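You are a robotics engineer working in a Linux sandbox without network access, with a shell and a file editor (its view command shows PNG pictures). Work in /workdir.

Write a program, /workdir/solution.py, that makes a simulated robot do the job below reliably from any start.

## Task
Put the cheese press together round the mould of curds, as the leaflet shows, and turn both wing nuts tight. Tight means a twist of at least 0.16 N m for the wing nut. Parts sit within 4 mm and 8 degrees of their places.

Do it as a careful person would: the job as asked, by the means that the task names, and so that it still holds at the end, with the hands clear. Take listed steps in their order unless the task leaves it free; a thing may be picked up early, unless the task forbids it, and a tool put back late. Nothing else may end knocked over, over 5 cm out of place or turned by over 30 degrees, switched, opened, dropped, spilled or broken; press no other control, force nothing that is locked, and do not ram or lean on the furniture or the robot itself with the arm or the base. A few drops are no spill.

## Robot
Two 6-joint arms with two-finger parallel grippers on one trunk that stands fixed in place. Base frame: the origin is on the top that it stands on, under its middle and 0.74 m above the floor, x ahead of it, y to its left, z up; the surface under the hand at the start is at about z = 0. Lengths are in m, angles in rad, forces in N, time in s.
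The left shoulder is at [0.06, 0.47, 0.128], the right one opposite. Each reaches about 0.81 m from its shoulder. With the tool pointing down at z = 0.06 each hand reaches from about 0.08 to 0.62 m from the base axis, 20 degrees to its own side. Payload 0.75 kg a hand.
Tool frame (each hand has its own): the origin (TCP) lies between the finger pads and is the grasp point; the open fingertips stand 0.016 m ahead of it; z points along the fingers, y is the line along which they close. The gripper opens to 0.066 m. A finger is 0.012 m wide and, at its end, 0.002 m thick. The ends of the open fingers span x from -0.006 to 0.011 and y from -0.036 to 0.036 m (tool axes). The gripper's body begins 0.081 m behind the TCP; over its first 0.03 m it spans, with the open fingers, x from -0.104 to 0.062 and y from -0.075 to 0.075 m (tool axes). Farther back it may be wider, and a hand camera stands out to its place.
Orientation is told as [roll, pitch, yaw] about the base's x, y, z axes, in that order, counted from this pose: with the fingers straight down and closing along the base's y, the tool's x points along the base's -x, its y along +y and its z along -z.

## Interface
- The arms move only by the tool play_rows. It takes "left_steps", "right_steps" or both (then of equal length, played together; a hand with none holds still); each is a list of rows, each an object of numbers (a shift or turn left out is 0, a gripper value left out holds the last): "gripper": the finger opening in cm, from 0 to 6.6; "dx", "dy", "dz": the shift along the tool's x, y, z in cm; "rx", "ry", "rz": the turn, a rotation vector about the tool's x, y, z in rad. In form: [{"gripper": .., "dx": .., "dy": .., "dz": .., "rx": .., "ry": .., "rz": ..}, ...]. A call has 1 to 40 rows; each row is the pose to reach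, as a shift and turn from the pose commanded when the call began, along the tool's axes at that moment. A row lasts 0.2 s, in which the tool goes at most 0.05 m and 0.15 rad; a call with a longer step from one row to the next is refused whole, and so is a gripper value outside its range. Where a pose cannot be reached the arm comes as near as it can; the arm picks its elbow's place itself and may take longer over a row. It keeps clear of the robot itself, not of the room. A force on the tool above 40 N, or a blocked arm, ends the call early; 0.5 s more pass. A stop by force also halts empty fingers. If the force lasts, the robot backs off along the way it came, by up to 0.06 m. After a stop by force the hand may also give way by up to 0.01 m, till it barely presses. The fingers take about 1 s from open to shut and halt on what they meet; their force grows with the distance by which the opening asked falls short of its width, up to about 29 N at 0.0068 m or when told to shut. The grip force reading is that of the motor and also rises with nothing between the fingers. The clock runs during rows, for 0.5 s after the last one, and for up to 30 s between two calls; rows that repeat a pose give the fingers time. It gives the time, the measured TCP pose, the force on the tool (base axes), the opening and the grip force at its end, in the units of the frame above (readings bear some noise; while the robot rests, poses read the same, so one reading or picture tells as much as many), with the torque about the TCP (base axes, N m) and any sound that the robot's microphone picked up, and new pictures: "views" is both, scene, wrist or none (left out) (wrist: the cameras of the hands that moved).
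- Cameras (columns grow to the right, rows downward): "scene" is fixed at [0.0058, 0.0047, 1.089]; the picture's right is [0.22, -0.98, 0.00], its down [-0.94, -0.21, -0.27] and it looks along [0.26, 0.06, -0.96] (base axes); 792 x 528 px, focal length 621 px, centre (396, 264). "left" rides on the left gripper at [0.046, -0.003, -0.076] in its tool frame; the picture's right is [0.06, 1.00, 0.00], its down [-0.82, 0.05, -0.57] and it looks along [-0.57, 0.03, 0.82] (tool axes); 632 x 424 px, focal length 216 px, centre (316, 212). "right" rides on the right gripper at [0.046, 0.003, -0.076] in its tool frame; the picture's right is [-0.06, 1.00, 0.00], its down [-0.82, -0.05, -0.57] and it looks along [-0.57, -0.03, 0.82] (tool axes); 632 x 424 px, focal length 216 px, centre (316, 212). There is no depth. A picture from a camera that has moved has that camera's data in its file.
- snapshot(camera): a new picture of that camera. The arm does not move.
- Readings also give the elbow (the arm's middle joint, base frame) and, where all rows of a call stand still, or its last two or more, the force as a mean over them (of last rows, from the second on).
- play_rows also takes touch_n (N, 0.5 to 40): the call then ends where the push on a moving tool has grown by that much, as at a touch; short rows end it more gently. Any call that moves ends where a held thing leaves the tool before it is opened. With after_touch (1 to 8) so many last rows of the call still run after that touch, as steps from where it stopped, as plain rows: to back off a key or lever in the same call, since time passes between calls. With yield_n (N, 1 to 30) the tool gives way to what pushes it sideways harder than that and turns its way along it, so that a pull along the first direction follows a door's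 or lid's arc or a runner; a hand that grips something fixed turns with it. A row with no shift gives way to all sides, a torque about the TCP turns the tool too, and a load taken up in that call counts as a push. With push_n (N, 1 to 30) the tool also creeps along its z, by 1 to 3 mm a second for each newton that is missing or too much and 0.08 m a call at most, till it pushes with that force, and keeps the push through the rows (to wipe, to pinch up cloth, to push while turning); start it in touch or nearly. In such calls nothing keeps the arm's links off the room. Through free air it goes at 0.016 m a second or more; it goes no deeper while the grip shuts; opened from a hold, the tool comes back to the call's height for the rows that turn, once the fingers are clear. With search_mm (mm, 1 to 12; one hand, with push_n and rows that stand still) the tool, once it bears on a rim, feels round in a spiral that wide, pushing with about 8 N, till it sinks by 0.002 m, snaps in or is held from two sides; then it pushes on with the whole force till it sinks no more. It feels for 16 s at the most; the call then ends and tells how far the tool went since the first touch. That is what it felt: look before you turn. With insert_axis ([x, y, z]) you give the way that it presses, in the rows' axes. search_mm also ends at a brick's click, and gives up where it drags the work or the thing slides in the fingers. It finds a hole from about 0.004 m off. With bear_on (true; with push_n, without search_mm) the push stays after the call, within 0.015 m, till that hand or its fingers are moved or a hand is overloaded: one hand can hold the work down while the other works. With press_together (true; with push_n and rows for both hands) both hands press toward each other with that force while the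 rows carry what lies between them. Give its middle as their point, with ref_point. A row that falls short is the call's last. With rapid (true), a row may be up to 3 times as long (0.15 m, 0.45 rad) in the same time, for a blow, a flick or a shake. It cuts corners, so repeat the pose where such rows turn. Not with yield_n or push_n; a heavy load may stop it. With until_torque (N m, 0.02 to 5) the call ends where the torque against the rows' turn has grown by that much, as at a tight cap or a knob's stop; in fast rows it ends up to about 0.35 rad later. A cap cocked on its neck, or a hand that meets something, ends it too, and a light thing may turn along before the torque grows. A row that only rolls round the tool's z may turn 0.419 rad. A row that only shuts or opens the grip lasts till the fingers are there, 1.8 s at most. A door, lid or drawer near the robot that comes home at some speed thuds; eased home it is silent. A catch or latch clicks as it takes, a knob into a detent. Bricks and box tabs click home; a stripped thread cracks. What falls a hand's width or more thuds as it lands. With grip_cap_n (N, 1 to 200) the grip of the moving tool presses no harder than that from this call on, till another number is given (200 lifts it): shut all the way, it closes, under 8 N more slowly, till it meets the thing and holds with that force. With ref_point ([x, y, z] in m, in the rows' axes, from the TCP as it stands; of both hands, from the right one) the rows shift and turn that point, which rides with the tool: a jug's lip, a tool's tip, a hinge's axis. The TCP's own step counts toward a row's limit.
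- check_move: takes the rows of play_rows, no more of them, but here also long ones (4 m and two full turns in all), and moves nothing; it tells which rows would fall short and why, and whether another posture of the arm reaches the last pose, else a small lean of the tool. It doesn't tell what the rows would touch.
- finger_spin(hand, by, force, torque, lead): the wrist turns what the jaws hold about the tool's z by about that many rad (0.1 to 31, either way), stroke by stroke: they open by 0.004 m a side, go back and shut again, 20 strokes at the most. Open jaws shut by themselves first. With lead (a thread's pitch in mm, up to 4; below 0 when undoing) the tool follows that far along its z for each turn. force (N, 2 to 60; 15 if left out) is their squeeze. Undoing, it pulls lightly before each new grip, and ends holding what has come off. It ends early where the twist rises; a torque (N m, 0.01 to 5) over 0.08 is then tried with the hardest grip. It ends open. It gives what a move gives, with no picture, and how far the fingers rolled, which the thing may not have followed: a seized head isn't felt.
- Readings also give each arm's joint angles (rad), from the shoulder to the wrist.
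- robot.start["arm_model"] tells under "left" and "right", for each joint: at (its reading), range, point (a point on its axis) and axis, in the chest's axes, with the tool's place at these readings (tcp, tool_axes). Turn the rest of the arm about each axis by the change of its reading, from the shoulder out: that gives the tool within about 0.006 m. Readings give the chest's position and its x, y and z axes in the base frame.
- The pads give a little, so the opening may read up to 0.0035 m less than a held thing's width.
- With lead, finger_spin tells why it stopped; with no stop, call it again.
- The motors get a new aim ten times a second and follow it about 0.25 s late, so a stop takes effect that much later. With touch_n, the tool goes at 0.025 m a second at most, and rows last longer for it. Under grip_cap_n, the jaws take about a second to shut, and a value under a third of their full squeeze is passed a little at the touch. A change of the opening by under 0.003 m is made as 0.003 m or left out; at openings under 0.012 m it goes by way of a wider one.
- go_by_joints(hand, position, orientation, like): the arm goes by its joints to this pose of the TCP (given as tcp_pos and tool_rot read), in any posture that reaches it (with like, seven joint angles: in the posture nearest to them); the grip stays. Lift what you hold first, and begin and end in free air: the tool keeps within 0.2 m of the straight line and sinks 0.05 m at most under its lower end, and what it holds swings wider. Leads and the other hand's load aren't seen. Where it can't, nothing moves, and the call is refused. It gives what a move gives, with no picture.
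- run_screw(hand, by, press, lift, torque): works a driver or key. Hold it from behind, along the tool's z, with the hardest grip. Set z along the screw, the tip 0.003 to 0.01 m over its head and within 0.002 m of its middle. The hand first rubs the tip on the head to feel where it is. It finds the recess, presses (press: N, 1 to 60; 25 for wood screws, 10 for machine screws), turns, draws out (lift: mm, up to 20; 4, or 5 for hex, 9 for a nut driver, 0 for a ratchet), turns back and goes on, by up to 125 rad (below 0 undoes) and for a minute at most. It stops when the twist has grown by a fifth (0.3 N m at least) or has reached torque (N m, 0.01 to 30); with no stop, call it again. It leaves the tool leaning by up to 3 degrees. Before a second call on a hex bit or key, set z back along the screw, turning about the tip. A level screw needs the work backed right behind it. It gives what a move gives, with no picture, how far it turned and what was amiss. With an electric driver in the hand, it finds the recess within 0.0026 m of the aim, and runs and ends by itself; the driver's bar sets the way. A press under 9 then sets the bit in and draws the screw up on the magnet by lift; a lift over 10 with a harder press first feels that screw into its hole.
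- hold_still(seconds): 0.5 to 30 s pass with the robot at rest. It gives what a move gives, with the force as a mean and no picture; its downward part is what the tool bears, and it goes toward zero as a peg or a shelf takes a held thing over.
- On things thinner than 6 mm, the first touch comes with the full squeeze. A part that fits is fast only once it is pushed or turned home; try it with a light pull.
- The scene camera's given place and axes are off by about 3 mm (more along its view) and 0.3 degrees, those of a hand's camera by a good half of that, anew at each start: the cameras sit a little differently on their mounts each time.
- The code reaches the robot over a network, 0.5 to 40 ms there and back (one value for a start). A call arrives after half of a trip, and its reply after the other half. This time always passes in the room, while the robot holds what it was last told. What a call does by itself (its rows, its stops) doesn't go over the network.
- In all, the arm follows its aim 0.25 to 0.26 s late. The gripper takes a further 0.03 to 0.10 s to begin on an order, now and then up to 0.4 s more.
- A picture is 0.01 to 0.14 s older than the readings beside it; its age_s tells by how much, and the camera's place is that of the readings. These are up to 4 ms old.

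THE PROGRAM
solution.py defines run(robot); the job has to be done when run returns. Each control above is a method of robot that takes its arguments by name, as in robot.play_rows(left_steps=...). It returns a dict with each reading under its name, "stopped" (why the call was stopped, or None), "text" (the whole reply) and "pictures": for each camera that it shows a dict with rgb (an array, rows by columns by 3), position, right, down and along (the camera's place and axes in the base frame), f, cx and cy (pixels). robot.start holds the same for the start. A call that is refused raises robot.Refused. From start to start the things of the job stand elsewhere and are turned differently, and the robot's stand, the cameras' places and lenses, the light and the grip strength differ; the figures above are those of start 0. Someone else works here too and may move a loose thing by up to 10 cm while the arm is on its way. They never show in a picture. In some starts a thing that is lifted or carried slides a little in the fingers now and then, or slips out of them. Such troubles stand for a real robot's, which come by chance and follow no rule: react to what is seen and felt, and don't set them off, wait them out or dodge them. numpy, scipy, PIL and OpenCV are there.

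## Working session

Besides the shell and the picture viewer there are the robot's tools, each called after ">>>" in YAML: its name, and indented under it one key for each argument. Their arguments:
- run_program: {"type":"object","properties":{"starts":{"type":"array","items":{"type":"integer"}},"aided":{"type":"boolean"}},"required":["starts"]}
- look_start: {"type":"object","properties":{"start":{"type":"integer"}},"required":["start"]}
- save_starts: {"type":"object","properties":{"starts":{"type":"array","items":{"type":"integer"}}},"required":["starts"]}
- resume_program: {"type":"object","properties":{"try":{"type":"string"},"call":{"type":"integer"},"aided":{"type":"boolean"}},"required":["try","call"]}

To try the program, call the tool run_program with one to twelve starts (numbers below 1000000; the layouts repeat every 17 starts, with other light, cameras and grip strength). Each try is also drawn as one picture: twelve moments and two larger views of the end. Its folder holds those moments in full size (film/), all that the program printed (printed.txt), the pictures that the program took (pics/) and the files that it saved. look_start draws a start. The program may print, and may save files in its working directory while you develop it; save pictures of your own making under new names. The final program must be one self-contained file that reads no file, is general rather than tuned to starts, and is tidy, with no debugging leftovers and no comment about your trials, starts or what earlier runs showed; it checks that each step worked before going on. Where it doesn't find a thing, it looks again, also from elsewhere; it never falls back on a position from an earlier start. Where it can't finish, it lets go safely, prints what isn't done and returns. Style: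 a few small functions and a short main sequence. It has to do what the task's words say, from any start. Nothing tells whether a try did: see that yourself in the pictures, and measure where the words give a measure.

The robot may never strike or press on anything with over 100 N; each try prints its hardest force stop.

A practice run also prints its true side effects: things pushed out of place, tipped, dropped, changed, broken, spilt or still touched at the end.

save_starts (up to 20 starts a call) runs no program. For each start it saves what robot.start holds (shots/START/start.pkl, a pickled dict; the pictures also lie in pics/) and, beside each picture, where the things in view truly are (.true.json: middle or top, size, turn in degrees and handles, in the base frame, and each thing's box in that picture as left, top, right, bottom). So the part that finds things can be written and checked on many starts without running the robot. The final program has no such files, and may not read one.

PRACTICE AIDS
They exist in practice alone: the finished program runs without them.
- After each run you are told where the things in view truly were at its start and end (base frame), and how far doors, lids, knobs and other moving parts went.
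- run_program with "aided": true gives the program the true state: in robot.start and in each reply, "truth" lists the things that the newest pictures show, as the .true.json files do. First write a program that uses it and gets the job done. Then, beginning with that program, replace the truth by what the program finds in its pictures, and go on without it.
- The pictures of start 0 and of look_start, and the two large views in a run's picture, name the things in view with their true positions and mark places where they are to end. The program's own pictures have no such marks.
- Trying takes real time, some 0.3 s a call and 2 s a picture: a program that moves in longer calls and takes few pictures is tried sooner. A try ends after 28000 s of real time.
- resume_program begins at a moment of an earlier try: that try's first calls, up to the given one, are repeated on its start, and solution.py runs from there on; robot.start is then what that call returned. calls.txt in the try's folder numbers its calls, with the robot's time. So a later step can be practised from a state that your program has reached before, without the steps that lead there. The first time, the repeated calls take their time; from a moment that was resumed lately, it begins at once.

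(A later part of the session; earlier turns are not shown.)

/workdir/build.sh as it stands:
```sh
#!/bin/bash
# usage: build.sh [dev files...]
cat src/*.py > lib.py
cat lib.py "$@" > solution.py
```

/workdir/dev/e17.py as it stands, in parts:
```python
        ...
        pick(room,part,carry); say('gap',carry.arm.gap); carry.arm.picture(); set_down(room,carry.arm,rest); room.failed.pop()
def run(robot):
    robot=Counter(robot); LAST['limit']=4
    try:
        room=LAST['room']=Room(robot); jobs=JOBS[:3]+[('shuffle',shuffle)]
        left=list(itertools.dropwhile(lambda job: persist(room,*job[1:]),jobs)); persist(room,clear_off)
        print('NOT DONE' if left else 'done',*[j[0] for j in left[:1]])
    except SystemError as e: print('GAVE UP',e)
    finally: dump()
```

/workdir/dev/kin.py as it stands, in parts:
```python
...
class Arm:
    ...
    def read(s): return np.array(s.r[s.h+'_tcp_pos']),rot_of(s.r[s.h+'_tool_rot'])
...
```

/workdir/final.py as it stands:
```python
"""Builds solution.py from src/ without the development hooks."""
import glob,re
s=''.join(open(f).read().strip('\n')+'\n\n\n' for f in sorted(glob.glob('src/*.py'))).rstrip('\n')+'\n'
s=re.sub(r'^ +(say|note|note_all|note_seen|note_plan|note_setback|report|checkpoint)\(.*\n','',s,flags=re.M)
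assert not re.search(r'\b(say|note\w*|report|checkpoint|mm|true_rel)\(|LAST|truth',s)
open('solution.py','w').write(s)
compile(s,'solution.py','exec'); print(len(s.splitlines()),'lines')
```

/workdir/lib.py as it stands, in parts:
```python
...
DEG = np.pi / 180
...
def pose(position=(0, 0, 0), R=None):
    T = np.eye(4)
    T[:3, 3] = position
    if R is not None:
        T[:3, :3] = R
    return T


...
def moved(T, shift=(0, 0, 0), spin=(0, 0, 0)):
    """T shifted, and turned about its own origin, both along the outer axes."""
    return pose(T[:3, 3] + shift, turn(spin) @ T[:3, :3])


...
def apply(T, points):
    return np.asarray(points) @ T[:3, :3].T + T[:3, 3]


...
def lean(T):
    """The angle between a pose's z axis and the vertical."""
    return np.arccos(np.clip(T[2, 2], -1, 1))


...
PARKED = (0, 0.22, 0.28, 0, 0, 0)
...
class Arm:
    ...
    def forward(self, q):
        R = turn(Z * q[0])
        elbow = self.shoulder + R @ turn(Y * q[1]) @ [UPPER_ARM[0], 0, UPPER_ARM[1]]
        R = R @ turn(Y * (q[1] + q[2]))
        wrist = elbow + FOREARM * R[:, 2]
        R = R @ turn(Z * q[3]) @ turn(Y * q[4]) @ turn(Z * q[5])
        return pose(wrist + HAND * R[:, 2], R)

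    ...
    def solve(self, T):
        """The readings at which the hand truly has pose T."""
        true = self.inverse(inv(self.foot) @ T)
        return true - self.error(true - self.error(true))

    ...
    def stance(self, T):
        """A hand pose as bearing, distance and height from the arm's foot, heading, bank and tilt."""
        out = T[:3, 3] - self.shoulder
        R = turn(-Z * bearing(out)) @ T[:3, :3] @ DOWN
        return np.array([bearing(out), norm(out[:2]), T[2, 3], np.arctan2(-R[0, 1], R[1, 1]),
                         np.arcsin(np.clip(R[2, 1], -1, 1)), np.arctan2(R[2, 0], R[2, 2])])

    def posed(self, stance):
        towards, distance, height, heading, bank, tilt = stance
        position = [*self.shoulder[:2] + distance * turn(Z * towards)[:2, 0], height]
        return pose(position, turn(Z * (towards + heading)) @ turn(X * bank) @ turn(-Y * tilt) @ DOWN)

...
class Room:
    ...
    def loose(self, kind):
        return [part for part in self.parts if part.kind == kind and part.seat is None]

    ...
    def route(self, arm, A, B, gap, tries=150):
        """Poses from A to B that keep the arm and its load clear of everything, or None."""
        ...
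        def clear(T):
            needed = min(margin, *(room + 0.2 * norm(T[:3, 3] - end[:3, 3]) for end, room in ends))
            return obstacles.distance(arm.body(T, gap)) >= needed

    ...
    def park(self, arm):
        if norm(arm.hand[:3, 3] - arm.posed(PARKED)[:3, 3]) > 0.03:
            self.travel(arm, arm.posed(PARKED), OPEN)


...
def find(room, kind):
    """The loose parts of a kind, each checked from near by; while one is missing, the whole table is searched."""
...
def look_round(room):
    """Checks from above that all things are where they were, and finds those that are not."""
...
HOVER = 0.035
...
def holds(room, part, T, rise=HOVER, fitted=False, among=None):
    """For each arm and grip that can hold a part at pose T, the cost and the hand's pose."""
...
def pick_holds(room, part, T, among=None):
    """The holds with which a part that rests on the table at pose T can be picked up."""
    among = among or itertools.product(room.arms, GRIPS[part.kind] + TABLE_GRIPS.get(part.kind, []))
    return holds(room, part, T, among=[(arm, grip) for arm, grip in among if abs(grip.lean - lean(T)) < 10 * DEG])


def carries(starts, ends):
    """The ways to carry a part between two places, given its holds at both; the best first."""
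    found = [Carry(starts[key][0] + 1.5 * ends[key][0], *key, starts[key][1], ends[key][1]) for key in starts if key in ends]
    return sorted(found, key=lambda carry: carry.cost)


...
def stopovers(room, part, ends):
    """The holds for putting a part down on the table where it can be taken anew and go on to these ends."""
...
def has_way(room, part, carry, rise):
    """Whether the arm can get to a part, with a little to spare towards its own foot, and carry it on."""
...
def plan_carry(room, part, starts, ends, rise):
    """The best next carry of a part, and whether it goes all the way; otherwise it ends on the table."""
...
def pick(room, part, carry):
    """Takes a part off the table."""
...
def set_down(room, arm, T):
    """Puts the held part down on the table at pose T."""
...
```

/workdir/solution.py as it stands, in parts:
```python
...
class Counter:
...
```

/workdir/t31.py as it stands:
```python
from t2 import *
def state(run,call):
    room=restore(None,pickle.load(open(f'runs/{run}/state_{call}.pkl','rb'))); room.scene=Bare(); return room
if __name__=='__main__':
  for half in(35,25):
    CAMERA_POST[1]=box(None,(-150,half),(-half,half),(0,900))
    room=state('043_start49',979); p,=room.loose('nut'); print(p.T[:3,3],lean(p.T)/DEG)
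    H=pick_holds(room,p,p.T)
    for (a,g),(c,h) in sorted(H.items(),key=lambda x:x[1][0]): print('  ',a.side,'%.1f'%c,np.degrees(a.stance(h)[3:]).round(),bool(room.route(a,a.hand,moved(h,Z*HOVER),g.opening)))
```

>>> run_program:
  starts: [42,25,8]
  aided: true

```text
start 42: the program ran to its end; ended at 546 s after 136 calls; force stops 0; side effects: none; picture: runs/046_start42/film.png
truly, at the start (base frame, m): cheese press base middle [0.326, -0.056, 0.1], turned 171.0 degrees; drip tray middle [0.449, 0.131, 0.007], turned -104.0 degrees; draining dish middle [0.282, 0.133, 0.011], turned -72.0 degrees; curd mould middle [0.281, -0.317, 0.035], turned -81.0 degrees; wooden follower middle [0.428, -0.238, 0.015], turned 2.0 degrees; pusher block middle [0.08, -0.286, 0.017], turned 102.0 degrees; pressure bar middle [0.162, -0.074, 0.01], turned -90.0 degrees; pressure gauge middle [0.355, 0.275, 0.036], turned -90.0 degrees; press spring middle [0.089, 0.231, 0.015], turned -39.0 degrees; brass collar middle [0.1, 0.275, 0.004], turned -11.0 degrees; press spring middle [0.372, -0.468, 0.015], turned 125.0 degrees; brass collar middle [0.084, -0.04, 0.004], turned -153.0 degrees; wing nut middle [0.174, 0.113, 0.008], turned 139.0 degrees; wing nut middle [0.187, -0.42, 0.008], turned 12.0 degrees; leaflet middle [0.644, -0.071, 0.133], turned -89.0 degrees
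truly, at the end (base frame, m): cheese press base middle [0.326, -0.056, 0.1], turned 171.0 degrees; drip tray middle [0.449, 0.131, 0.007], turned -104.0 degrees; draining dish middle [0.282, 0.133, 0.011], turned -72.0 degrees; curd mould middle [0.281, -0.317, 0.035], turned -81.0 degrees; wooden follower middle [0.428, -0.238, 0.015], turned 2.0 degrees; pusher block middle [0.08, -0.286, 0.017], turned 102.0 degrees; pressure bar middle [0.162, -0.074, 0.01], turned -90.0 degrees; pressure gauge middle [0.355, 0.275, 0.036], turned -90.0 degrees; press spring middle [0.089, 0.231, 0.015], turned -39.0 degrees; brass collar middle [0.1, 0.275, 0.004], turned -11.0 degrees; press spring middle [0.372, -0.468, 0.015], turned 125.0 degrees; brass collar middle [0.084, -0.04, 0.004], turned -153.0 degrees; wing nut middle [0.174, 0.113, 0.008], turned 139.0 degrees; wing nut middle [0.187, -0.42, 0.008], turned 12.0 degrees; dairy towel middle [0.63, -0.47, 0.008], turned -82.0 degrees
Setback: no way is found to bring the nut to its place
Setback: no way is found to bring the nut to its place
Setback: no way is found to bring the nut to its place
Setback: no way is found to bring the nut to its place
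Setback: no way is found to bring the nut to its place
GAVE UP too many setbacks

start 25: the program ran to its end; ended at 780 s after 208 calls; force stops 0; side effects: none; picture: runs/046_start25/film.png
truly, at the start (base frame, m): cheese press base middle [0.326, -0.056, 0.1], turned 171.0 degrees; drip tray middle [0.449, 0.131, 0.007], turned -104.0 degrees; draining dish middle [0.282, 0.133, 0.011], turned -72.0 degrees; curd mould middle [0.281, -0.317, 0.035], turned -81.0 degrees; wooden follower middle [0.428, -0.238, 0.015], turned 2.0 degrees; pusher block middle [0.08, -0.286, 0.017], turned 102.0 degrees; pressure bar middle [0.162, -0.074, 0.01], turned -90.0 degrees; pressure gauge middle [0.355, 0.275, 0.036], turned -90.0 degrees; press spring middle [0.089, 0.231, 0.015], turned -39.0 degrees; brass collar middle [0.1, 0.275, 0.004], turned -11.0 degrees; press spring middle [0.372, -0.468, 0.015], turned 125.0 degrees; brass collar middle [0.084, -0.04, 0.004], turned -153.0 degrees; wing nut middle [0.174, 0.113, 0.008], turned 139.0 degrees; wing nut middle [0.187, -0.42, 0.008], turned 12.0 degrees; leaflet middle [0.644, -0.071, 0.133], turned -89.0 degrees
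truly, at the end (base frame, m): cheese press base middle [0.326, -0.056, 0.1], turned 171.0 degrees; drip tray middle [0.449, 0.131, 0.007], turned -104.0 degrees; draining dish middle [0.282, 0.133, 0.011], turned -72.0 degrees; curd mould middle [0.281, -0.317, 0.035], turned -81.0 degrees; wooden follower middle [0.428, -0.238, 0.015], turned 2.0 degrees; pusher block middle [0.08, -0.286, 0.017], turned 102.0 degrees; pressure bar middle [0.162, -0.074, 0.01], turned -90.0 degrees; pressure gauge middle [0.355, 0.275, 0.036], turned -90.0 degrees; press spring middle [0.089, 0.231, 0.015], turned -39.0 degrees; brass collar middle [0.1, 0.275, 0.004], turned -11.0 degrees; press spring middle [0.372, -0.468, 0.015], turned 125.0 degrees; brass collar middle [0.084, -0.04, 0.004], turned -153.0 degrees; wing nut middle [0.174, 0.113, 0.008], turned 139.0 degrees; wing nut middle [0.187, -0.42, 0.008], turned 12.0 degrees; dairy towel middle [0.63, -0.47, 0.008], turned -82.0 degrees
Setback: no way is found to bring the nut to its place
Setback: no way is found to bring the nut to its place
Setback: no way is found to bring the nut to its place
Setback: no way is found to bring the nut to its place
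Setback: no way is found to bring the nut to its place
GAVE UP too many setbacks

start 8: the program ran to its end; ended at 559 s after 139 calls; force stops 0; side effects: none; picture: runs/046_start8/film.png
truly, at the start (base frame, m): cheese press base middle [0.326, -0.056, 0.1], turned 171.0 degrees; drip tray middle [0.449, 0.13, 0.007], turned -104.0 degrees; draining dish middle [0.282, 0.133, 0.011], turned -72.0 degrees; curd mould middle [0.281, -0.317, 0.035], turned -81.0 degrees; wooden follower middle [0.427, -0.238, 0.015], turned 2.0 degrees; pusher block middle [0.08, -0.286, 0.017], turned 102.0 degrees; pressure bar middle [0.162, -0.075, 0.01], turned -91.0 degrees; pressure gauge middle [0.355, 0.275, 0.036], turned -90.0 degrees; press spring middle [0.089, 0.231, 0.015], turned -39.0 degrees; brass collar middle [0.1, 0.275, 0.004], turned -11.0 degrees; press spring middle [0.372, -0.468, 0.015], turned 125.0 degrees; brass collar middle [0.083, -0.04, 0.004], turned -153.0 degrees; wing nut middle [0.174, 0.113, 0.008], turned 139.0 degrees; wing nut middle [0.186, -0.42, 0.008], turned 12.0 degrees; leaflet middle [0.644, -0.071, 0.133], turned -89.0 degrees
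truly, at the end (base frame, m): cheese press base middle [0.326, -0.056, 0.1], turned 171.0 degrees; drip tray middle [0.449, 0.13, 0.007], turned -104.0 degrees; draining dish middle [0.282, 0.133, 0.011], turned -72.0 degrees; curd mould middle [0.281, -0.317, 0.035], turned -81.0 degrees; wooden follower middle [0.427, -0.238, 0.015], turned 2.0 degrees; pusher block middle [0.08, -0.286, 0.017], turned 102.0 degrees; pressure bar middle [0.162, -0.075, 0.01], turned -91.0 degrees; pressure gauge middle [0.355, 0.275, 0.036], turned -90.0 degrees; press spring middle [0.089, 0.231, 0.015], turned -39.0 degrees; brass collar middle [0.1, 0.275, 0.004], turned -11.0 degrees; press spring middle [0.372, -0.468, 0.015], turned 125.0 degrees; brass collar middle [0.083, -0.04, 0.004], turned -153.0 degrees; wing nut middle [0.174, 0.113, 0.008], turned 139.0 degrees; wing nut middle [0.186, -0.42, 0.008], turned 12.0 degrees; dairy towel middle [0.63, -0.47, 0.008], turned -82.0 degrees
Setback: no way is found to bring the nut to its place
Setback: no way is found to bring the nut to its place
Setback: no way is found to bring the nut to its place
Setback: no way is found to bring the nut to its place
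Setback: no way is found to bring the nut to its place
GAVE UP too many setbacks
```

```bash
cd /workdir; for s in 42 25 8; do echo == $s; grep -v '^\.' runs/046_start$s/all.txt | sed -n '/take_stock/,$p' | head -24; done
```

```text
== 42
== take_stock call 88 cpu 53
   accepts right False d 0.143 [112.  -0.  50.] right hand would fall short: row 35, 36, 37, 38 (row 35: the arm would meet the robot's body; short by 0.009 m and 0.0 rad; no cle 38
   accepts right False d 0.143 [112.  -0.  50.] right hand would fall short: row 35, 36, 37, 38 (row 35: the arm would meet the robot's body; short by 0.009 m and 0.0 rad; no cle 38
SETBACK call 98 log 30: no way is found to bring the nut to its place
== setback call 98 cpu 94
[32] near nut [162. 105.] lean 90 score 0.49 off 5
   accepts right False d 0.143 [112.  -0.  50.] right hand would fall short: row 34, 35, 36, 37 (row 34: the arm would meet the robot's body; short by 0.009 m and 0.0 rad; no cle 37
   accepts right False d 0.143 [112.  -0.  50.] right hand would fall short: row 34, 35, 36, 37 (row 34: the arm would meet the robot's body; short by 0.009 m and 0.0 rad; no cle 37
SETBACK call 108 log 34: no way is found to bring the nut to its place
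== setback call 108 cpu 133
SETBACK call 116 log 38: no way is found to bring the nut to its place
== setback call 116 cpu 173
   accepts right False d 0.143 [112.  -0.  50.] right hand would fall short: row 35, 36, 37, 38 (row 35: the arm would meet the robot's body; short by 0.009 m and 0.0 rad; no cle 38
   accepts right False d 0.143 [112.  -0.  50.] right hand would fall short: row 35, 36, 37, 38 (row 35: the arm would meet the robot's body; short by 0.009 m and 0.0 rad; no cle 38
SETBACK call 126 log 42: no way is found to bring the nut to its place
== setback call 126 cpu 211
   accepts right False d 0.143 [112.  -0.  50.] right hand would fall short: row 35, 36, 37, 38 (row 35: the arm would meet the robot's body; short by 0.009 m and 0.0 rad; no cle 38
   accepts right False d 0.143 [112.  -0.  50.] right hand would fall short: row 35, 36, 37, 38 (row 35: the arm would meet the robot's body; short by 0.009 m and 0.0 rad; no cle 38
SETBACK call 136 log 46: no way is found to bring the nut to its place
== setback call 136 cpu 251
== 25
== take_stock call 168 cpu 69
SETBACK call 176 log 39: no way is found to bring the nut to its place
== setback call 176 cpu 106
SETBACK call 184 log 43: no way is found to bring the nut to its place
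== setback call 184 cpu 147
SETBACK call 192 log 47: no way is found to bring the nut to its place
== setback call 192 cpu 187
[47] near nut [162. 105.] lean 90 score 0.49 off 5
SETBACK call 200 log 51: no way is found to bring the nut to its place
== setback call 200 cpu 227
SETBACK call 208 log 55: no way is found to bring the nut to its place
== setback call 208 cpu 266
== 8
== take_stock call 99 cpu 63
[31] near nut [161. 104.] lean 90 score 0.43 off 6
SETBACK call 107 log 35: no way is found to bring the nut to its place
== setback call 107 cpu 103
SETBACK call 115 log 39: no way is found to bring the nut to its place
== setback call 115 cpu 141
SETBACK call 123 log 43: no way is found to bring the nut to its place
== setback call 123 cpu 179
SETBACK call 131 log 47: no way is found to bring the nut to its place
== setback call 131 cpu 220
[47] near nut [161. 105.] lean 90 score 0.38 off 5
SETBACK call 139 log 51: no way is found to bring the nut to its place
== setback call 139 cpu 262
```

```bash
cd /workdir && cat > t37.py <<'P'
from t31 import *
for run,call in (('046_start42',98),('046_start25',176),('046_start8',107),('043_start42',964)):
  room=state(run,call)
  for a in room.arms: a.q=a.solve(a.posed(PARKED))
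  p=min(room.loose('nut'),key=lambda p:p.T[1,3]); a=room.arms[1]
  print(run,p.T[:3,3]*1e3,lean(p.T)/DEG,'z axis',p.T[:3,2],'shoulder',a.shoulder*1e3,'foot shift',(apply(a.foot,a.shoulder)-a.shoulder)*1e3,'offset',a.offset/DEG)
  H=pick_holds(room,p,p.T)
  for (a,g),(c,h) in sorted(H.items(),key=lambda x:x[1][0]): print('  ',a.side,'%.1f'%c,'w %.1f'%(g.width*1e3),'d %.3f'%a.stance(h)[1],'read d %.3f'%a.stance(a.forward(a.solve(h)))[1],np.degrees(a.stance(h)[3:]).round(),bool(room.route(a,a.hand,moved(h,Z*HOVER),g.opening)))
  ends=holds(room,p,pose([.25,-.2,.198]),HOVER,True); print('ends',len(ends))
  for k in range(2):
    ends=stopovers(room,p,ends); print(len(ends),[('%.1f'%c.cost,has_way(room,p,c,HOVER)) for c in carries(H,ends)])
P
python t37.py; grep -n "limit.pkl" *.py | head
```

```text
046_start42 [ 177.55 -409.1     7.8 ] 90.0 z axis [ 0.2  -0.98  0.  ] shoulder [  60.  -470.   127.8] foot shift [ 0.7  -1.97  0.34] offset [-1.35 -0.15  0.07  2.96  1.97  2.22]
   right 5.5 w 10.3 d 0.147 read d 0.142 [112.  -0.  50.] True
ends 1
13 [('12.1', True)]
113 [('16.9', True)]
046_start25 [ 176.42 -409.36    7.8 ] 90.0 z axis [ 0.21 -0.98  0.  ] shoulder [  60.  -470.   128.1] foot shift [ 0.56 -1.28  1.29] offset [-1.3  -0.15  0.29  3.02  1.81  2.34]
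ends 1
13 []
113 []
046_start8 [ 176.05 -410.05    7.8 ] 90.0 z axis [ 0.19 -0.98  0.  ] shoulder [  60.  -470.   128.1] foot shift [-0.09 -1.28  0.84] offset [-1.32 -0.33  0.24  3.01  1.88  2.37]
ends 1
13 []
113 []
043_start42 [ 176.85 -409.4     7.8 ] 90.0 z axis [ 0.21 -0.98  0.  ] shoulder [  60.  -470.   127.8] foot shift [ 0.71 -0.9   0.41] offset [-1.54 -0.41  0.09  3.03  2.03  2.08]
   right 1.5 w 11.8 d 0.139 read d 0.144 [-12.   0. -35.] True
   right 2.1 w 11.8 d 0.140 read d 0.144 [-12.   0. -42.] True
   right 4.3 w 11.8 d 0.136 read d 0.143 [-12.   0. -18.] True
   right 5.4 w 10.3 d 0.146 read d 0.141 [112.  -0.  50.] True
ends 1
14 [('11.7', True)]
114 [('16.7', True), ('16.9', True), ('18.4', True), ('19.2', True)]
t28.py:3:D=pickle.load(open('runs/044_start42/limit.pkl','rb')); room=room_of(8); arm=room.arms[1]; ds=np.arange(.25,.06,-.02); B=[]; why=collections.Counter()
```

```bash
cd /workdir && python - <<'P'
s=open('dev/e17.py').read()
s=s.replace('def run(robot):','''def clear(room):
    look_round(room); part,=find(room,'mould')
    for a in room.arms: room.park(a)
    T=room.base.T@pose([0,0,.030]); carry,_=plan_carry(room,part,pick_holds(room,part,part.T),holds(room,part,T),HOVER)
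    rest=carry.end@inv(carry.start)@part.T; pick(room,part,carry); set_down(room,carry.arm,rest); part.seat=inv(room.base.T)@rest
def run(robot):''').replace("[('shuffle',shuffle)]","[('clear',clear),('shuffle',shuffle)]")
open('dev/e17.py','w').write(s)
P
./build.sh dev/common.py dev/e17.py; cat > t37.py <<'P'
from t31 import *
for run,call in (('046_start42',98),('046_start25',176),('046_start8',107)):
  room=state(run,call)
  for a in room.arms: a.q=a.solve(a.posed(PARKED))
  part,=room.loose('mould'); T=room.base.T@pose([0,0,.030]); carry,d=plan_carry(room,part,pick_holds(room,part,part.T),holds(room,part,T),HOVER); print(d); part.T=T
  p=min(room.loose('nut'),key=lambda p:p.T[1,3]); a=room.arms[1]
  H=pick_holds(room,p,p.T)
  for (a,g),(c,h) in sorted(H.items(),key=lambda x:x[1][0]): print('  ',a.side,'%.1f'%c,'w %.1f'%(g.width*1e3),'d %.3f'%a.stance(h)[1],'read d %.3f'%a.stance(a.forward(a.solve(h)))[1],np.degrees(a.stance(h)[3:]).round(),bool(room.route(a,a.hand,moved(h,Z*HOVER),g.opening)))
P
python t37.py
```

```text
True
   right 1.5 w 11.8 d 0.139 read d 0.145 [-12.   0. -35.] True
   right 2.1 w 11.8 d 0.140 read d 0.145 [-12.   0. -42.] True
   right 4.2 w 11.8 d 0.137 read d 0.144 [-13.   0. -18.] True
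   right 5.5 w 10.3 d 0.147 read d 0.142 [112.  -0.  50.] True
True
   right 1.5 w 11.8 d 0.138 read d 0.144 [-12.   0. -35.] True
   right 2.1 w 11.8 d 0.139 read d 0.145 [-12.   0. -42.] True
   right 4.3 w 11.8 d 0.136 read d 0.143 [-12.   0. -18.] True
True
   right 1.5 w 11.8 d 0.138 read d 0.144 [-13.   0. -35.] True
   right 2.1 w 11.8 d 0.138 read d 0.144 [-13.   0. -42.] True
   right 4.4 w 11.8 d 0.135 read d 0.143 [-13.   0. -18.] True
```

>>> run_program:
  starts: [42,8]
  aided: true

```text
start 42: the program ran to its end; ended at 746 s after 314 calls; force stops 0; side effects: none; picture: runs/047_start42/film.png
truly, at the start (base frame, m): cheese press base middle [0.326, -0.056, 0.1], turned 171.0 degrees; drip tray middle [0.449, 0.131, 0.007], turned -104.0 degrees; draining dish middle [0.282, 0.133, 0.011], turned -72.0 degrees; curd mould middle [0.281, -0.317, 0.035], turned -81.0 degrees; wooden follower middle [0.428, -0.238, 0.015], turned 2.0 degrees; pusher block middle [0.08, -0.286, 0.017], turned 102.0 degrees; pressure bar middle [0.162, -0.074, 0.01], turned -90.0 degrees; pressure gauge middle [0.355, 0.275, 0.036], turned -90.0 degrees; press spring middle [0.089, 0.231, 0.015], turned -39.0 degrees; brass collar middle [0.1, 0.275, 0.004], turned -11.0 degrees; press spring middle [0.372, -0.468, 0.015], turned 125.0 degrees; brass collar middle [0.084, -0.04, 0.004], turned -153.0 degrees; wing nut middle [0.174, 0.113, 0.008], turned 139.0 degrees; wing nut middle [0.187, -0.42, 0.008], turned 12.0 degrees; leaflet middle [0.644, -0.071, 0.133], turned -89.0 degrees
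truly, at the end (base frame, m): cheese press base middle [0.326, -0.056, 0.1], turned 171.0 degrees; drip tray middle [0.449, 0.131, 0.007], turned -104.0 degrees; draining dish middle [0.282, 0.133, 0.011], turned -72.0 degrees; curd mould middle [0.326, -0.056, 0.065], turned -151.0 degrees; wooden follower middle [0.428, -0.238, 0.015], turned 2.0 degrees; pusher block middle [0.08, -0.286, 0.017], turned 102.0 degrees; pressure bar middle [0.162, -0.074, 0.01], turned -90.0 degrees; pressure gauge middle [0.355, 0.275, 0.036], turned -90.0 degrees; press spring middle [0.089, 0.231, 0.015], turned -39.0 degrees; brass collar middle [0.1, 0.275, 0.004], turned -11.0 degrees; press spring middle [0.372, -0.468, 0.015], turned 125.0 degrees; brass collar middle [0.084, -0.04, 0.004], turned -153.0 degrees; wing nut middle [0.076, 0.113, 0.008], turned 89.0 degrees; wing nut middle [0.455, -0.361, 0.011], turned 42.0 degrees; dairy towel middle [0.63, -0.47, 0.008], turned -82.0 degrees
done

start 8: the program ran to its end; ended at 716 s after 315 calls; force stops 0; side effects: none; picture: runs/047_start8/film.png
truly, at the start (base frame, m): cheese press base middle [0.326, -0.056, 0.1], turned 171.0 degrees; drip tray middle [0.449, 0.13, 0.007], turned -104.0 degrees; draining dish middle [0.282, 0.133, 0.011], turned -72.0 degrees; curd mould middle [0.281, -0.317, 0.035], turned -81.0 degrees; wooden follower middle [0.427, -0.238, 0.015], turned 2.0 degrees; pusher block middle [0.08, -0.286, 0.017], turned 102.0 degrees; pressure bar middle [0.162, -0.075, 0.01], turned -91.0 degrees; pressure gauge middle [0.355, 0.275, 0.036], turned -90.0 degrees; press spring middle [0.089, 0.231, 0.015], turned -39.0 degrees; brass collar middle [0.1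, 0.275, 0.004], turned -11.0 degrees; press spring middle [0.372, -0.468, 0.015], turned 125.0 degrees; brass collar middle [0.083, -0.04, 0.004], turned -153.0 degrees; wing nut middle [0.174, 0.113, 0.008], turned 139.0 degrees; wing nut middle [0.186, -0.42, 0.008], turned 12.0 degrees; leaflet middle [0.644, -0.071, 0.133], turned -89.0 degrees
truly, at the end (base frame, m): cheese press base middle [0.326, -0.056, 0.1], turned 171.0 degrees; drip tray middle [0.449, 0.13, 0.007], turned -104.0 degrees; draining dish middle [0.282, 0.133, 0.011], turned -72.0 degrees; curd mould middle [0.327, -0.057, 0.065], turned -152.0 degrees; wooden follower middle [0.427, -0.238, 0.015], turned 2.0 degrees; pusher block middle [0.08, -0.286, 0.017], turned 102.0 degrees; pressure bar middle [0.162, -0.075, 0.01], turned -91.0 degrees; pressure gauge middle [0.355, 0.275, 0.036], turned -90.0 degrees; press spring middle [0.089, 0.231, 0.015], turned -39.0 degrees; brass collar middle [0.1, 0.275, 0.004], turned -11.0 degrees; press spring middle [0.372, -0.468, 0.015], turned 125.0 degrees; brass collar middle [0.083, -0.04, 0.004], turned -153.0 degrees; wing nut middle [0.174, 0.113, 0.008], turned 139.0 degrees; wing nut middle [0.222, -0.206, 0.008], turned 91.0 degrees; dairy towel middle [0.63, -0.47, 0.008], turned -82.0 degrees
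done
```

```bash
cd /workdir; for s in 42 8; do echo == $s; grep -v '^\.' runs/047_start$s/all.txt | sed -n '/take_stock/,$p' | head -44; done
```

```text
== 42
== take_stock call 88 cpu 53
[26] near mould [ 276. -318.] lean 0 score 0.50 off 5
   accepts right True d 0.277 [21.  0.  0.]  11
== clear call 118 cpu 56
[32] near nut [163. 104.] lean 90 score 0.37 off 4
   accepts right True d 0.134 [-12.   0. -35.]  15
## nut right cost 16.7 pick [-12.   0. -35.] put [-61.   0. -35.] RELAY
width 0.011800000000000001
gap 0.0094
[38] scene nut [497. -64.] lean 0 score 0.09 off 300
[40] near nut [ 450. -364.] lean 0 score 0.39 off 6
   accepts left True d 0.375 [32.  0. -0.]  22
## nut left cost 15.8 pick [32.  0. -0.] put [-118.    0.   -0.] RELAY
width 0.011800000000000001
gap 0.0113
[44] near nut [197. 252.] lean 90 score 0.43 off 5
   accepts left True d 0.260 [61.  0.  0.]  22
## nut left cost 15.6 pick [61.  0.  0.] put [72.  0.  0.] RELAY
width 0.011800000000000001
gap 0.0125
[50] near nut [ 450. -363.] lean 0 score 0.41 off 6
[52] near nut [146. 182.] lean 90 score 0.32 off 7
[53] near nut [150. 179.] lean 90 score 0.40 off 6
   accepts left True d 0.306 [-103.    0.   -0.]  32
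## nut left cost 16.0 pick [-103.    0.   -0.] put [ 6.  0. -0.] RELAY
width 0.011800000000000001
gap 0.0118
== shuffle call 308 cpu 210
== clear_off call 314 cpu 210
== 8
== take_stock call 109 cpu 81
[31] near mould [ 274. -317.] lean 0 score 0.45 off 7
   accepts right True d 0.276 [21.  0.  0.]  11
== clear call 144 cpu 84
   accepts right True d 0.133 [-13.   0. -35.]  15
## nut right cost 17.0 pick [-13.   0. -35.] put [-18.   0. -35.] RELAY
width 0.011800000000000001
gap 0.0122
[41] near nut [161. 104.] lean 90 score 0.40 off 5
   accepts right True d 0.190 [-20.   0.   0.]  12
## nut right cost 15.5 pick [-20.   0.   0.] put [-1.  0.  0.] RELAY
width 0.011800000000000001
gap 0.0112
   accepts right True d 0.325 [-2.  0.  0.]  14
## nut right cost 15.1 pick [-2.  0.  0.] put [-38.   0.   0.] RELAY
width 0.011800000000000001
gap 0.0112
   accepts right True d 0.281 [-35.   0.   0.]  15
## nut right cost 15.3 pick [-35.   0.   0.] put [28.  0.  0.] RELAY
width 0.011800000000000001
gap 0.0112
== shuffle call 309 cpu 197
== clear_off call 315 cpu 197
```

```bash
cd /workdir && python final.py && python - <<'P'
import ast,re,collections
s=open('solution.py').read(); t=ast.parse(s)
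names=collections.Counter(re.findall(r'[A-Za-z_]\w*',s))
for n in ast.walk(t):
    if isinstance(n,(ast.FunctionDef,ast.ClassDef)) and names[n.name]<2: print('unused def',n.name)
    if isinstance(n,ast.Name) and isinstance(n.ctx,ast.Store) and names[n.id]<2: print('unused name',n.id,n.lineno)
    if isinstance(n,ast.Attribute) and isinstance(n.ctx,ast.Store) and names[n.attr]<2: print('unused attr',n.attr,n.lineno)
for f in ast.walk(t):
    if isinstance(f,ast.FunctionDef):
        st={n.id for n in ast.walk(f) if isinstance(n,ast.Name) and isinstance(n.ctx,ast.Store)}|{a.arg for a in f.args.args}
        ld={n.id for n in ast.walk(f) if isinstance(n,ast.Name) and isinstance(n.ctx,ast.Load)}
        if st-ld-{'_','self'}: print(f.name,st-ld-{'_','self'})
print(max(map(len,s.splitlines())),sum(len(l)>130 for l in s.splitlines()))
P
a=$(grep -n "^# -----" solution.py | sed -n 3p | cut -d: -f1); b=$(grep -n "^# -----" solution.py | sed -n 4p | cut -d: -f1); sed -n "${a},${b}p" solution.py; cat src/f_calibrate.py
```

```text
2036 lines
start_thread {'left'}
133 1
# ---------------------------------------------------------------- pictures

def sample(image, pixels):
    pixels = pixels.astype(np.float32)
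    return cv2.remap(image, pixels[..., 0], pixels[..., 1], cv2.INTER_LINEAR, borderMode=cv2.BORDER_REPLICATE)


def camera_pose(picture):
    axes = np.array([picture["right"], picture["down"], picture["along"]], float).T
    return pose(picture["position"], turn(cv2.Rodrigues(axes)[0]))


class Camera:
    """The lens of a picture at pose T, and the things in front of it, posed relative to it."""

    def __init__(self, picture, T, front=()):
        self.T, self.front = T, [(shape, inv(T) @ P) for shape, P in front]
        self.f, self.centre = picture["f"], np.array([picture["cx"], picture["cy"]]) - 0.5
        self.size = np.array(np.shape(picture["rgb"])[1::-1])

    def project(self, points):
        local = apply(inv(self.T), points)
        depth = local[..., 2]
        return self.centre + self.f * local[..., :2] / np.maximum(depth, 1e-4)[..., None], depth

    def rays(self, pixels):
        """Directions through pixels, scaled to a depth of one."""
        flat = (np.asarray(pixels) - self.centre) / self.f
        return np.concatenate([flat, np.ones_like(flat[..., :1])], -1) @ self.T[:3, :3].T

    def shows(self, pixels, border=4):
        return ((pixels > border) & (pixels < self.size - 1 - border)).all(-1)

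    def hiders(self, others):
        return [(shape, self.T @ P) for shape, P in self.front] + list(others)

    def cast(self, pixels, things):
        """The depth and colour of the first solid that each pixel's ray meets."""
        rays = self.rays(pixels)
        depth, colour = np.full(len(rays), np.inf), np.full(len(rays), "table", object)
        for shape, T in things:
            eye, local = apply(inv(T), self.T[:3, 3]), rays @ T[:3, :3]
            for solid in shape:
                if solid.flat:
                    continue
                slope = local @ solid.planes[:, :3].T + 1e-12
                t = -(solid.planes[:, :3] @ eye + solid.planes[:, 3]) / slope
                enter, leave = np.where(slope < 0, t, 0).max(1), np.where(slope > 0, t, 9).min(1)
                hit = (enter < leave) & (enter < depth)
                depth[hit], colour[hit] = enter[hit], solid.colour
        return depth, colour


class View(Camera):
    """A picture with its colours taken relative to the table's."""

    def __init__(self, picture, T=None, front=(), table=None):
        super().__init__(picture, camera_pose(picture) if T is None else T, front)
        self.image = np.asarray(picture["rgb"], np.float32)
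        smooth = cv2.GaussianBlur(self.image, (0, 0), 0.7)
        red, green, blue = cv2.split(np.log(smooth + 8))
        a, b, self.light = red - green, blue - green, smooth.max(2)
        if table is None:
            greenish = (a < -0.12) & (abs(b + 0.2) < 0.25) & (abs(self.light - 150) < 85)
            table = np.median(a[greenish]), np.median(b[greenish])
        self.table, self.a, self.b = table, a - table[0], b - table[1]
        self.maps = {}

    def likeness(self, colour):
        """For each pixel, from 0 to 1, how well it matches a colour."""
        if colour not in self.maps:
            if colour is None:
                like = 0 * self.light
            elif colour == "black":
                like = np.clip((70 - self.light) / 25, 0, 1)
            else:
                a, b, wide_a, wide_b = COLOURS[colour]
                like = np.exp(-0.5 * (((self.a - a) / wide_a) ** 2 + ((self.b - b) / wide_b) ** 2) ** 2)
                like *= np.clip((self.light - 18) / 20, 0, 1)
            self.maps[colour] = like.astype(np.float32)
        return self.maps[colour]


class Outline:
    """The visible outline of a shape in a view: points on the shape, pixels, normals, colours."""

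    def __init__(self, view, shape, T, others=(), spacing=3.0):
        pieces = [self.trace(view, solid, T, spacing) for solid in shape]
        pieces = [piece for piece in pieces if piece] or [(np.zeros((0, 3)), np.zeros((0, 2)), [], [])]
        points, normals, colours, flats = (np.concatenate(column) for column in zip(*pieces))
        pixels, depth = view.project(apply(T, points))
        seen = view.shows(pixels)
        behind, beyond = view.cast(pixels + normals, [(shape, T)])
        seen &= (behind > depth - 2.5 * MM) & ((beyond != colours) | (behind > depth + 4 * MM) | (flats != 0))
        for offset in (-2, 3):
            seen &= view.cast(pixels + offset * normals, view.hiders(others))[0] > depth - 3 * MM
        self.points, self.pixels = points[seen], pixels[seen]
        self.colours = colours[seen]
        self.normals = normals[seen] * np.where(flats[seen] == HOLE, -1, 1)[:, None]

    @staticmethod
    def trace(view, solid, T, spacing):
        pixels, depth = view.project(apply(T, solid.corners))
        if depth.min() < 0.012:
            return None
        order = cv2.convexHull(pixels.astype(np.float32), returnPoints=False).ravel()
        order = np.r_[order, order[0]]
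        sides = np.diff(pixels[order], axis=0)
        lengths = norm(sides, axis=1) + 1e-9
        n = int(np.clip(lengths.sum() / spacing, 6, 160))
        at = np.interp((np.arange(n) + 0.5) / n * lengths.sum(), np.r_[0, lengths.cumsum()], np.arange(len(order)))
        k, share = at.astype(int), at % 1
        a, b = order[k], order[k + 1]
        share = (share * depth[a] / (share * depth[a] + (1 - share) * depth[b]))[:, None]
        normals = sides[k][:, ::-1] * [1, -1] / lengths[k, None]
        points = solid.corners[a] * (1 - share) + solid.corners[b] * share
        return points, normals, np.full(n, solid.colour, object), np.full(n, solid.flat)

    def along(self, view, pixels):
        """How well pixels (one row for each outline point) match that point's colour."""
        like = np.zeros(pixels.shape[:2], np.float32)
        for colour in set(self.colours):
            rows = self.colours == colour
            like[rows] = sample(view.likeness(colour), pixels[rows])
        return like

    def scan(self, view, reach):
        """Steps along each normal, the picture's slope there and, at its peaks, how much each looks like the edge."""
        steps = np.arange(-reach - 2.5, reach + 2.6, 0.5)
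        line = self.pixels[:, None] + steps[:, None] * self.normals[:, None]
        side = self.normals[:, None, ::-1] * [1, -1]
        profile = sum(sample(view.image, line + k * side) for k in (-1, 0, 1)) / 3
        slope = norm(gaussian_filter1d(profile, 1.2, axis=1, order=1), axis=2)
        like = self.along(view, line)
        inside, outside = np.roll(like, 4, 1), np.roll(like, -4, 1)
        trust = np.clip(0.2 + 0.2 * inside + inside - outside, 0.02, 1)
        shiny = np.isin(self.colours, [None, "steel"])
        trust[shiny] = 0.4 + 0.3 * trust[shiny] * (self.colours[shiny] == "steel")[:, None]
        trust *= np.clip(slope / 6, 0, 1)
        peak = (slope >= np.roll(slope, 1, 1)) & (slope > np.roll(slope, -1, 1)) & (abs(steps) <= reach)
        return steps, slope, peak * trust

    def edges(self, view, reach):
        """How far along each normal the picture's edge lies, and how much to trust it."""
        steps, slope, trust = self.scan(view, reach)
        best = (trust * slope ** 0.5 * np.exp(-0.5 * (steps / reach) ** 2)).argmax(1).clip(1, len(steps) - 2)
        rows = np.arange(len(best))
        before, at, after = (slope[rows, best + k] for k in (-1, 0, 1))
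        fine = np.clip(0.5 * (before - after) / np.minimum(before - 2 * at + after, -1e-6), -1, 1)
        return steps[best] + fine / 2, trust[rows, best]

    def linearise(self, view, T):
        """How far the outline has shifted along its normals, and how that changes with the shape's and the camera's pose."""
        points = apply(T, self.points)
        pixels, depth = view.project(points)
        flat = (pixels - view.centre) / view.f
        pull = np.c_[self.normals, -(self.normals * flat).sum(1)] * (view.f / depth)[:, None] @ view.T[:3, :3].T
        slopes = np.c_[pull, np.cross(points - T[:3, 3], pull), -pull, np.cross(pull, points - view.T[:3, 3])]
        return ((pixels - self.pixels) * self.normals).sum(1), slopes


class Fit:
    """A shape at a pose that may be off by spread (three shifts, three turns).

    Once refined, count is how many points of its outline were in view, support the share of them
    that lay on edges, weakest that share among the points that fix it in its weakest level direction,
    and information what the pictures alone say about the pose.
    """

    def __init__(self, shape, T, spread):
        self.shape, self.T, self.spread = shape, T, spread
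        self.count, self.support, self.weakest, self.information = 0, 0.0, 0.0, np.zeros((6, 6))


def refine(views, fits, others=(), reaches=(2.5, 2, 1.5), shake=(1e-6,) * 6):
    """Moves the fits, and the cameras within shake, till all outlines lie on the pictures' edges."""
    items = [*fits, *views]
    guesses = [item.T for item in items]
    prior = np.diag(1 / np.concatenate([fit.spread for fit in fits] + [shake] * len(views)) ** 2)
    slot = dict(zip(items, np.arange(len(prior)).reshape(-1, 6)))
    for reach in reaches:
        outlines = [(fit, view, Outline(view, fit.shape, fit.T, [*others, *((f.shape, f.T) for f in fits if f is not fit)]))
                    for fit in fits for view in views]
        outlines = [(fit, view, line, *line.edges(view, reach)) for fit, view, line in outlines if len(line.points) > 3]
        for _ in range(4):
            information, pull, hits = 0 * prior, np.zeros(len(prior)), {fit: [] for fit in fits}
            for fit, view, line, offsets, trust in outlines:
                shift, slopes = line.linearise(view, fit.T)
                miss, both = offsets - shift, np.r_[slot[fit], slot[view]]
                weight = trust / (1 + (miss / max(0.5, reach / 4)) ** 2) / 0.4 ** 2
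                # A whole outline may show a little too wide or too narrow; that tells nothing of its distance.
                weighted = (slopes - weight @ slopes / (weight.sum() + 1 / 0.4 ** 2)) * weight[:, None]
                information[np.ix_(both, both)] += weighted.T @ slopes
                pull[both] += weighted.T @ miss
                hits[fit].append(np.c_[(abs(miss) < 1) * np.clip(trust / 0.35, 0, 1), slopes[:, :2]])
            pull += prior @ np.concatenate([change(item.T, guess) for item, guess in zip(items, guesses)])
            for item, step in zip(items, np.linalg.solve(information + prior, pull).reshape(-1, 6)):
                item.T = moved(item.T, step[:3], step[3:])
    for fit in fits:
        hit, level = np.split(np.vstack(hits[fit] or [np.zeros((0, 3))]), [1], axis=1)
        level = abs(level / (norm(level, axis=1, keepdims=True) + 1e-9) @ ring(1, 0)[:12, :2].T) ** 4
        fit.count, fit.support = len(hit), hit.sum() / max(len(hit), 6)
        fit.weakest = ((hit * level).sum(0) / np.maximum(level.sum(0), 1)).min()
        fit.information = information[np.ix_(slot[fit], slot[fit])]
    return fits[0]


def best_shift(view, shape, T, reach, others=()):
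    """The shift in the picture, up to reach pixels, that lays the outline best on its colours."""
    outline = Outline(view, shape, T, others, spacing=5)
    if len(outline.points) < 6:
        return np.zeros(2)
    steps = np.linspace(-reach, reach, 2 * min(int(reach), 22) + 1)
    shifts = np.array(list(itertools.product(steps, steps)))
    band = 1.5 + steps[1] - steps[0]
    inside, outside = (outline.along(view, (outline.pixels + k * outline.normals)[:, None] + shifts)
                       for k in (-band, band))
    return shifts[((inside - outside).mean(0) - 0.03 * (norm(shifts, axis=1) / reach) ** 2).argmax()]


def search(views, fit, others=(), reach=9):
    """Moves a fit to where, among many poses within its spread, most of its outline meets edges."""
    lines = [(view, Outline(view, fit.shape, fit.T, others)) for view in views]
    lines = [(view, line) for view, line in lines if len(line.points) > 3]
    if not lines:
        return
    peaks = np.vstack([line.scan(view, reach)[2] for view, line in lines]) ** 0.5
    slopes = np.vstack([line.linearise(view, fit.T)[1][:, :6] for view, line in lines]) * fit.spread
    steps, rows = np.arange(peaks.shape[1]), np.arange(len(peaks))
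    random, best = np.random.default_rng(0), np.zeros((1, 6))
    for blur in (4, 2.8, 2, 1.6, 1.3, 1, 0.8, 0.7, 0.6):
        worth = (peaks[:, None] * np.exp(-0.5 * ((steps[:, None] - steps) / 2 / min(blur, 1.6)) ** 2).astype(np.float32)).max(2)
        scatter = np.linalg.cholesky(inv(np.eye(6) + 3 * slopes.T @ slopes / len(rows) / blur ** 2))
        tried = np.vstack([best, best[random.integers(len(best), size=1200)] + random.normal(size=(1200, 6)) @ scatter.T])
        at = np.clip(np.rint(2 * tried @ slopes.T + steps.mean()), 0, steps[-1]).astype(int)
        best = tried[np.argsort(0.002 * (tried ** 2).sum(1) - worth[rows, at].mean(1))[:int(40 * blur)]]
    fit.T = moved(fit.T, *np.split(best[0] * fit.spread, 2))


def locate(view, shape, T, spread, reach, others=(), slide=False):
    """Fits a shape whose place in the picture may be off by up to reach pixels; with slide it keeps its height."""
    while reach > 8:
        pixel, depth = view.project(T[:3, 3])
        eye, ray = view.T[:3, 3], view.rays(pixel + best_shift(view, shape, T, reach, others))
        T = pose(eye + ray * ((T[2, 3] - eye[2]) / ray[2] if slide else depth), T[:3, :3])
        reach /= 4
    fit = Fit(shape, T, spread)
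    search([view], fit, others)
    return refine([view], [fit], others)


# ---------------------------------------------------------------- the arms
# ---------------------------------------------------------------- calibration

class Calibration:
    """Finds how both arms differ from their readings, and where the base stands, from views of it."""

    def __init__(self, arms, base):
        self.arms, self.first, self.views = arms, base, []
        self.spread = np.r_[6 * MM, 6 * MM, 1 * DEG, UNUSUAL, UNUSUAL]
        self.values = np.zeros(len(self.spread))

    def add(self, arm, view, fit):
        floor = np.diag(np.repeat([0.25 * MM, 0.12 * DEG], 3) ** 2)
        weight = np.linalg.cholesky(inv(inv(fit.information + np.eye(6)) + floor)).T
        self.views.append((arm, arm.q, view.T, fit.T, weight))
        fitted = least_squares(self.misses, self.values, max_nfev=8)
        self.values = fitted.x
        return self.adopt(self.values)

    def adopt(self, values):
        base, *tunings = np.split(values * self.spread, [3, 3 + len(USUAL)])
        for arm, tuning in zip(self.arms, tunings):
            arm.tune(USUAL + tuning)
        return moved(self.first, [*base[:2], 0], Z * base[2])

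    def misses(self, values):
        base, misses = self.adopt(values), [values]
        for arm, q, camera, seen, weight in self.views:
            miss = weight @ change(seen, camera @ inv(arm.hand_at(q) @ arm.mount) @ base)
            misses.append(miss / (1 + miss @ miss / 60) ** 0.25)
        return np.concatenate(misses)


def base_views(room, arm):
    """Endless, widely differing hand poses from which the arm's camera sees the whole base."""
    obstacles, middle = room.obstacles(arm), room.base.T[:3, 3]
        for _ in range(3000):
            stance = arm.stance(pose(middle + room.random.uniform([-0.22, -0.05, 0.2], [0.1, 0.27, 0.3]) * [1, arm.sign, 1]))
            stance[3:] = (0, 1.3, 0, -1.3)[n % 4] + room.random.uniform(-0.6, 0.6), *room.random.uniform([-0.3, -0.1], [0.3, 0.8])
            T = arm.posed(stance)
            x, y, depth = apply(inv(T @ arm.mount), middle + 0.05 * Z)
            if (abs(x) < 0.5 * depth and -0.65 * depth < y < -0.15 * depth and arm.strain(T) < 1.6
                    and obstacles.distance(arm.body(T, OPEN)) >= 0.039):
                yield T
                break


def calibrate(room):
    """Learns both arms' errors by looking at the base from all round."""
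    calibration = Calibration(room.arms, room.base.T)
    for arm in room.arms:
        good = 0
        for T in itertools.islice(base_views(room, arm), 24):
            room.travel(arm, T)
            view, spread, others = arm.look(), [0.02] * 3 + [0.1] * 3, room.things(room.base)
            fit = locate(view, BASE, room.base.T, spread, 40 if good < 3 else 12, others)
            fit = locate(view, BASE, fit.T, spread, 0, others)
            if fit.support > 0.62 and fit.count > 120:
                room.move_base(calibration.add(arm, view, fit))
                good += 1
            if good == 10:
                break
        if good < 5:
            raise Setback("the %s arm could not be calibrated" % arm.side)
        room.park(arm)
```

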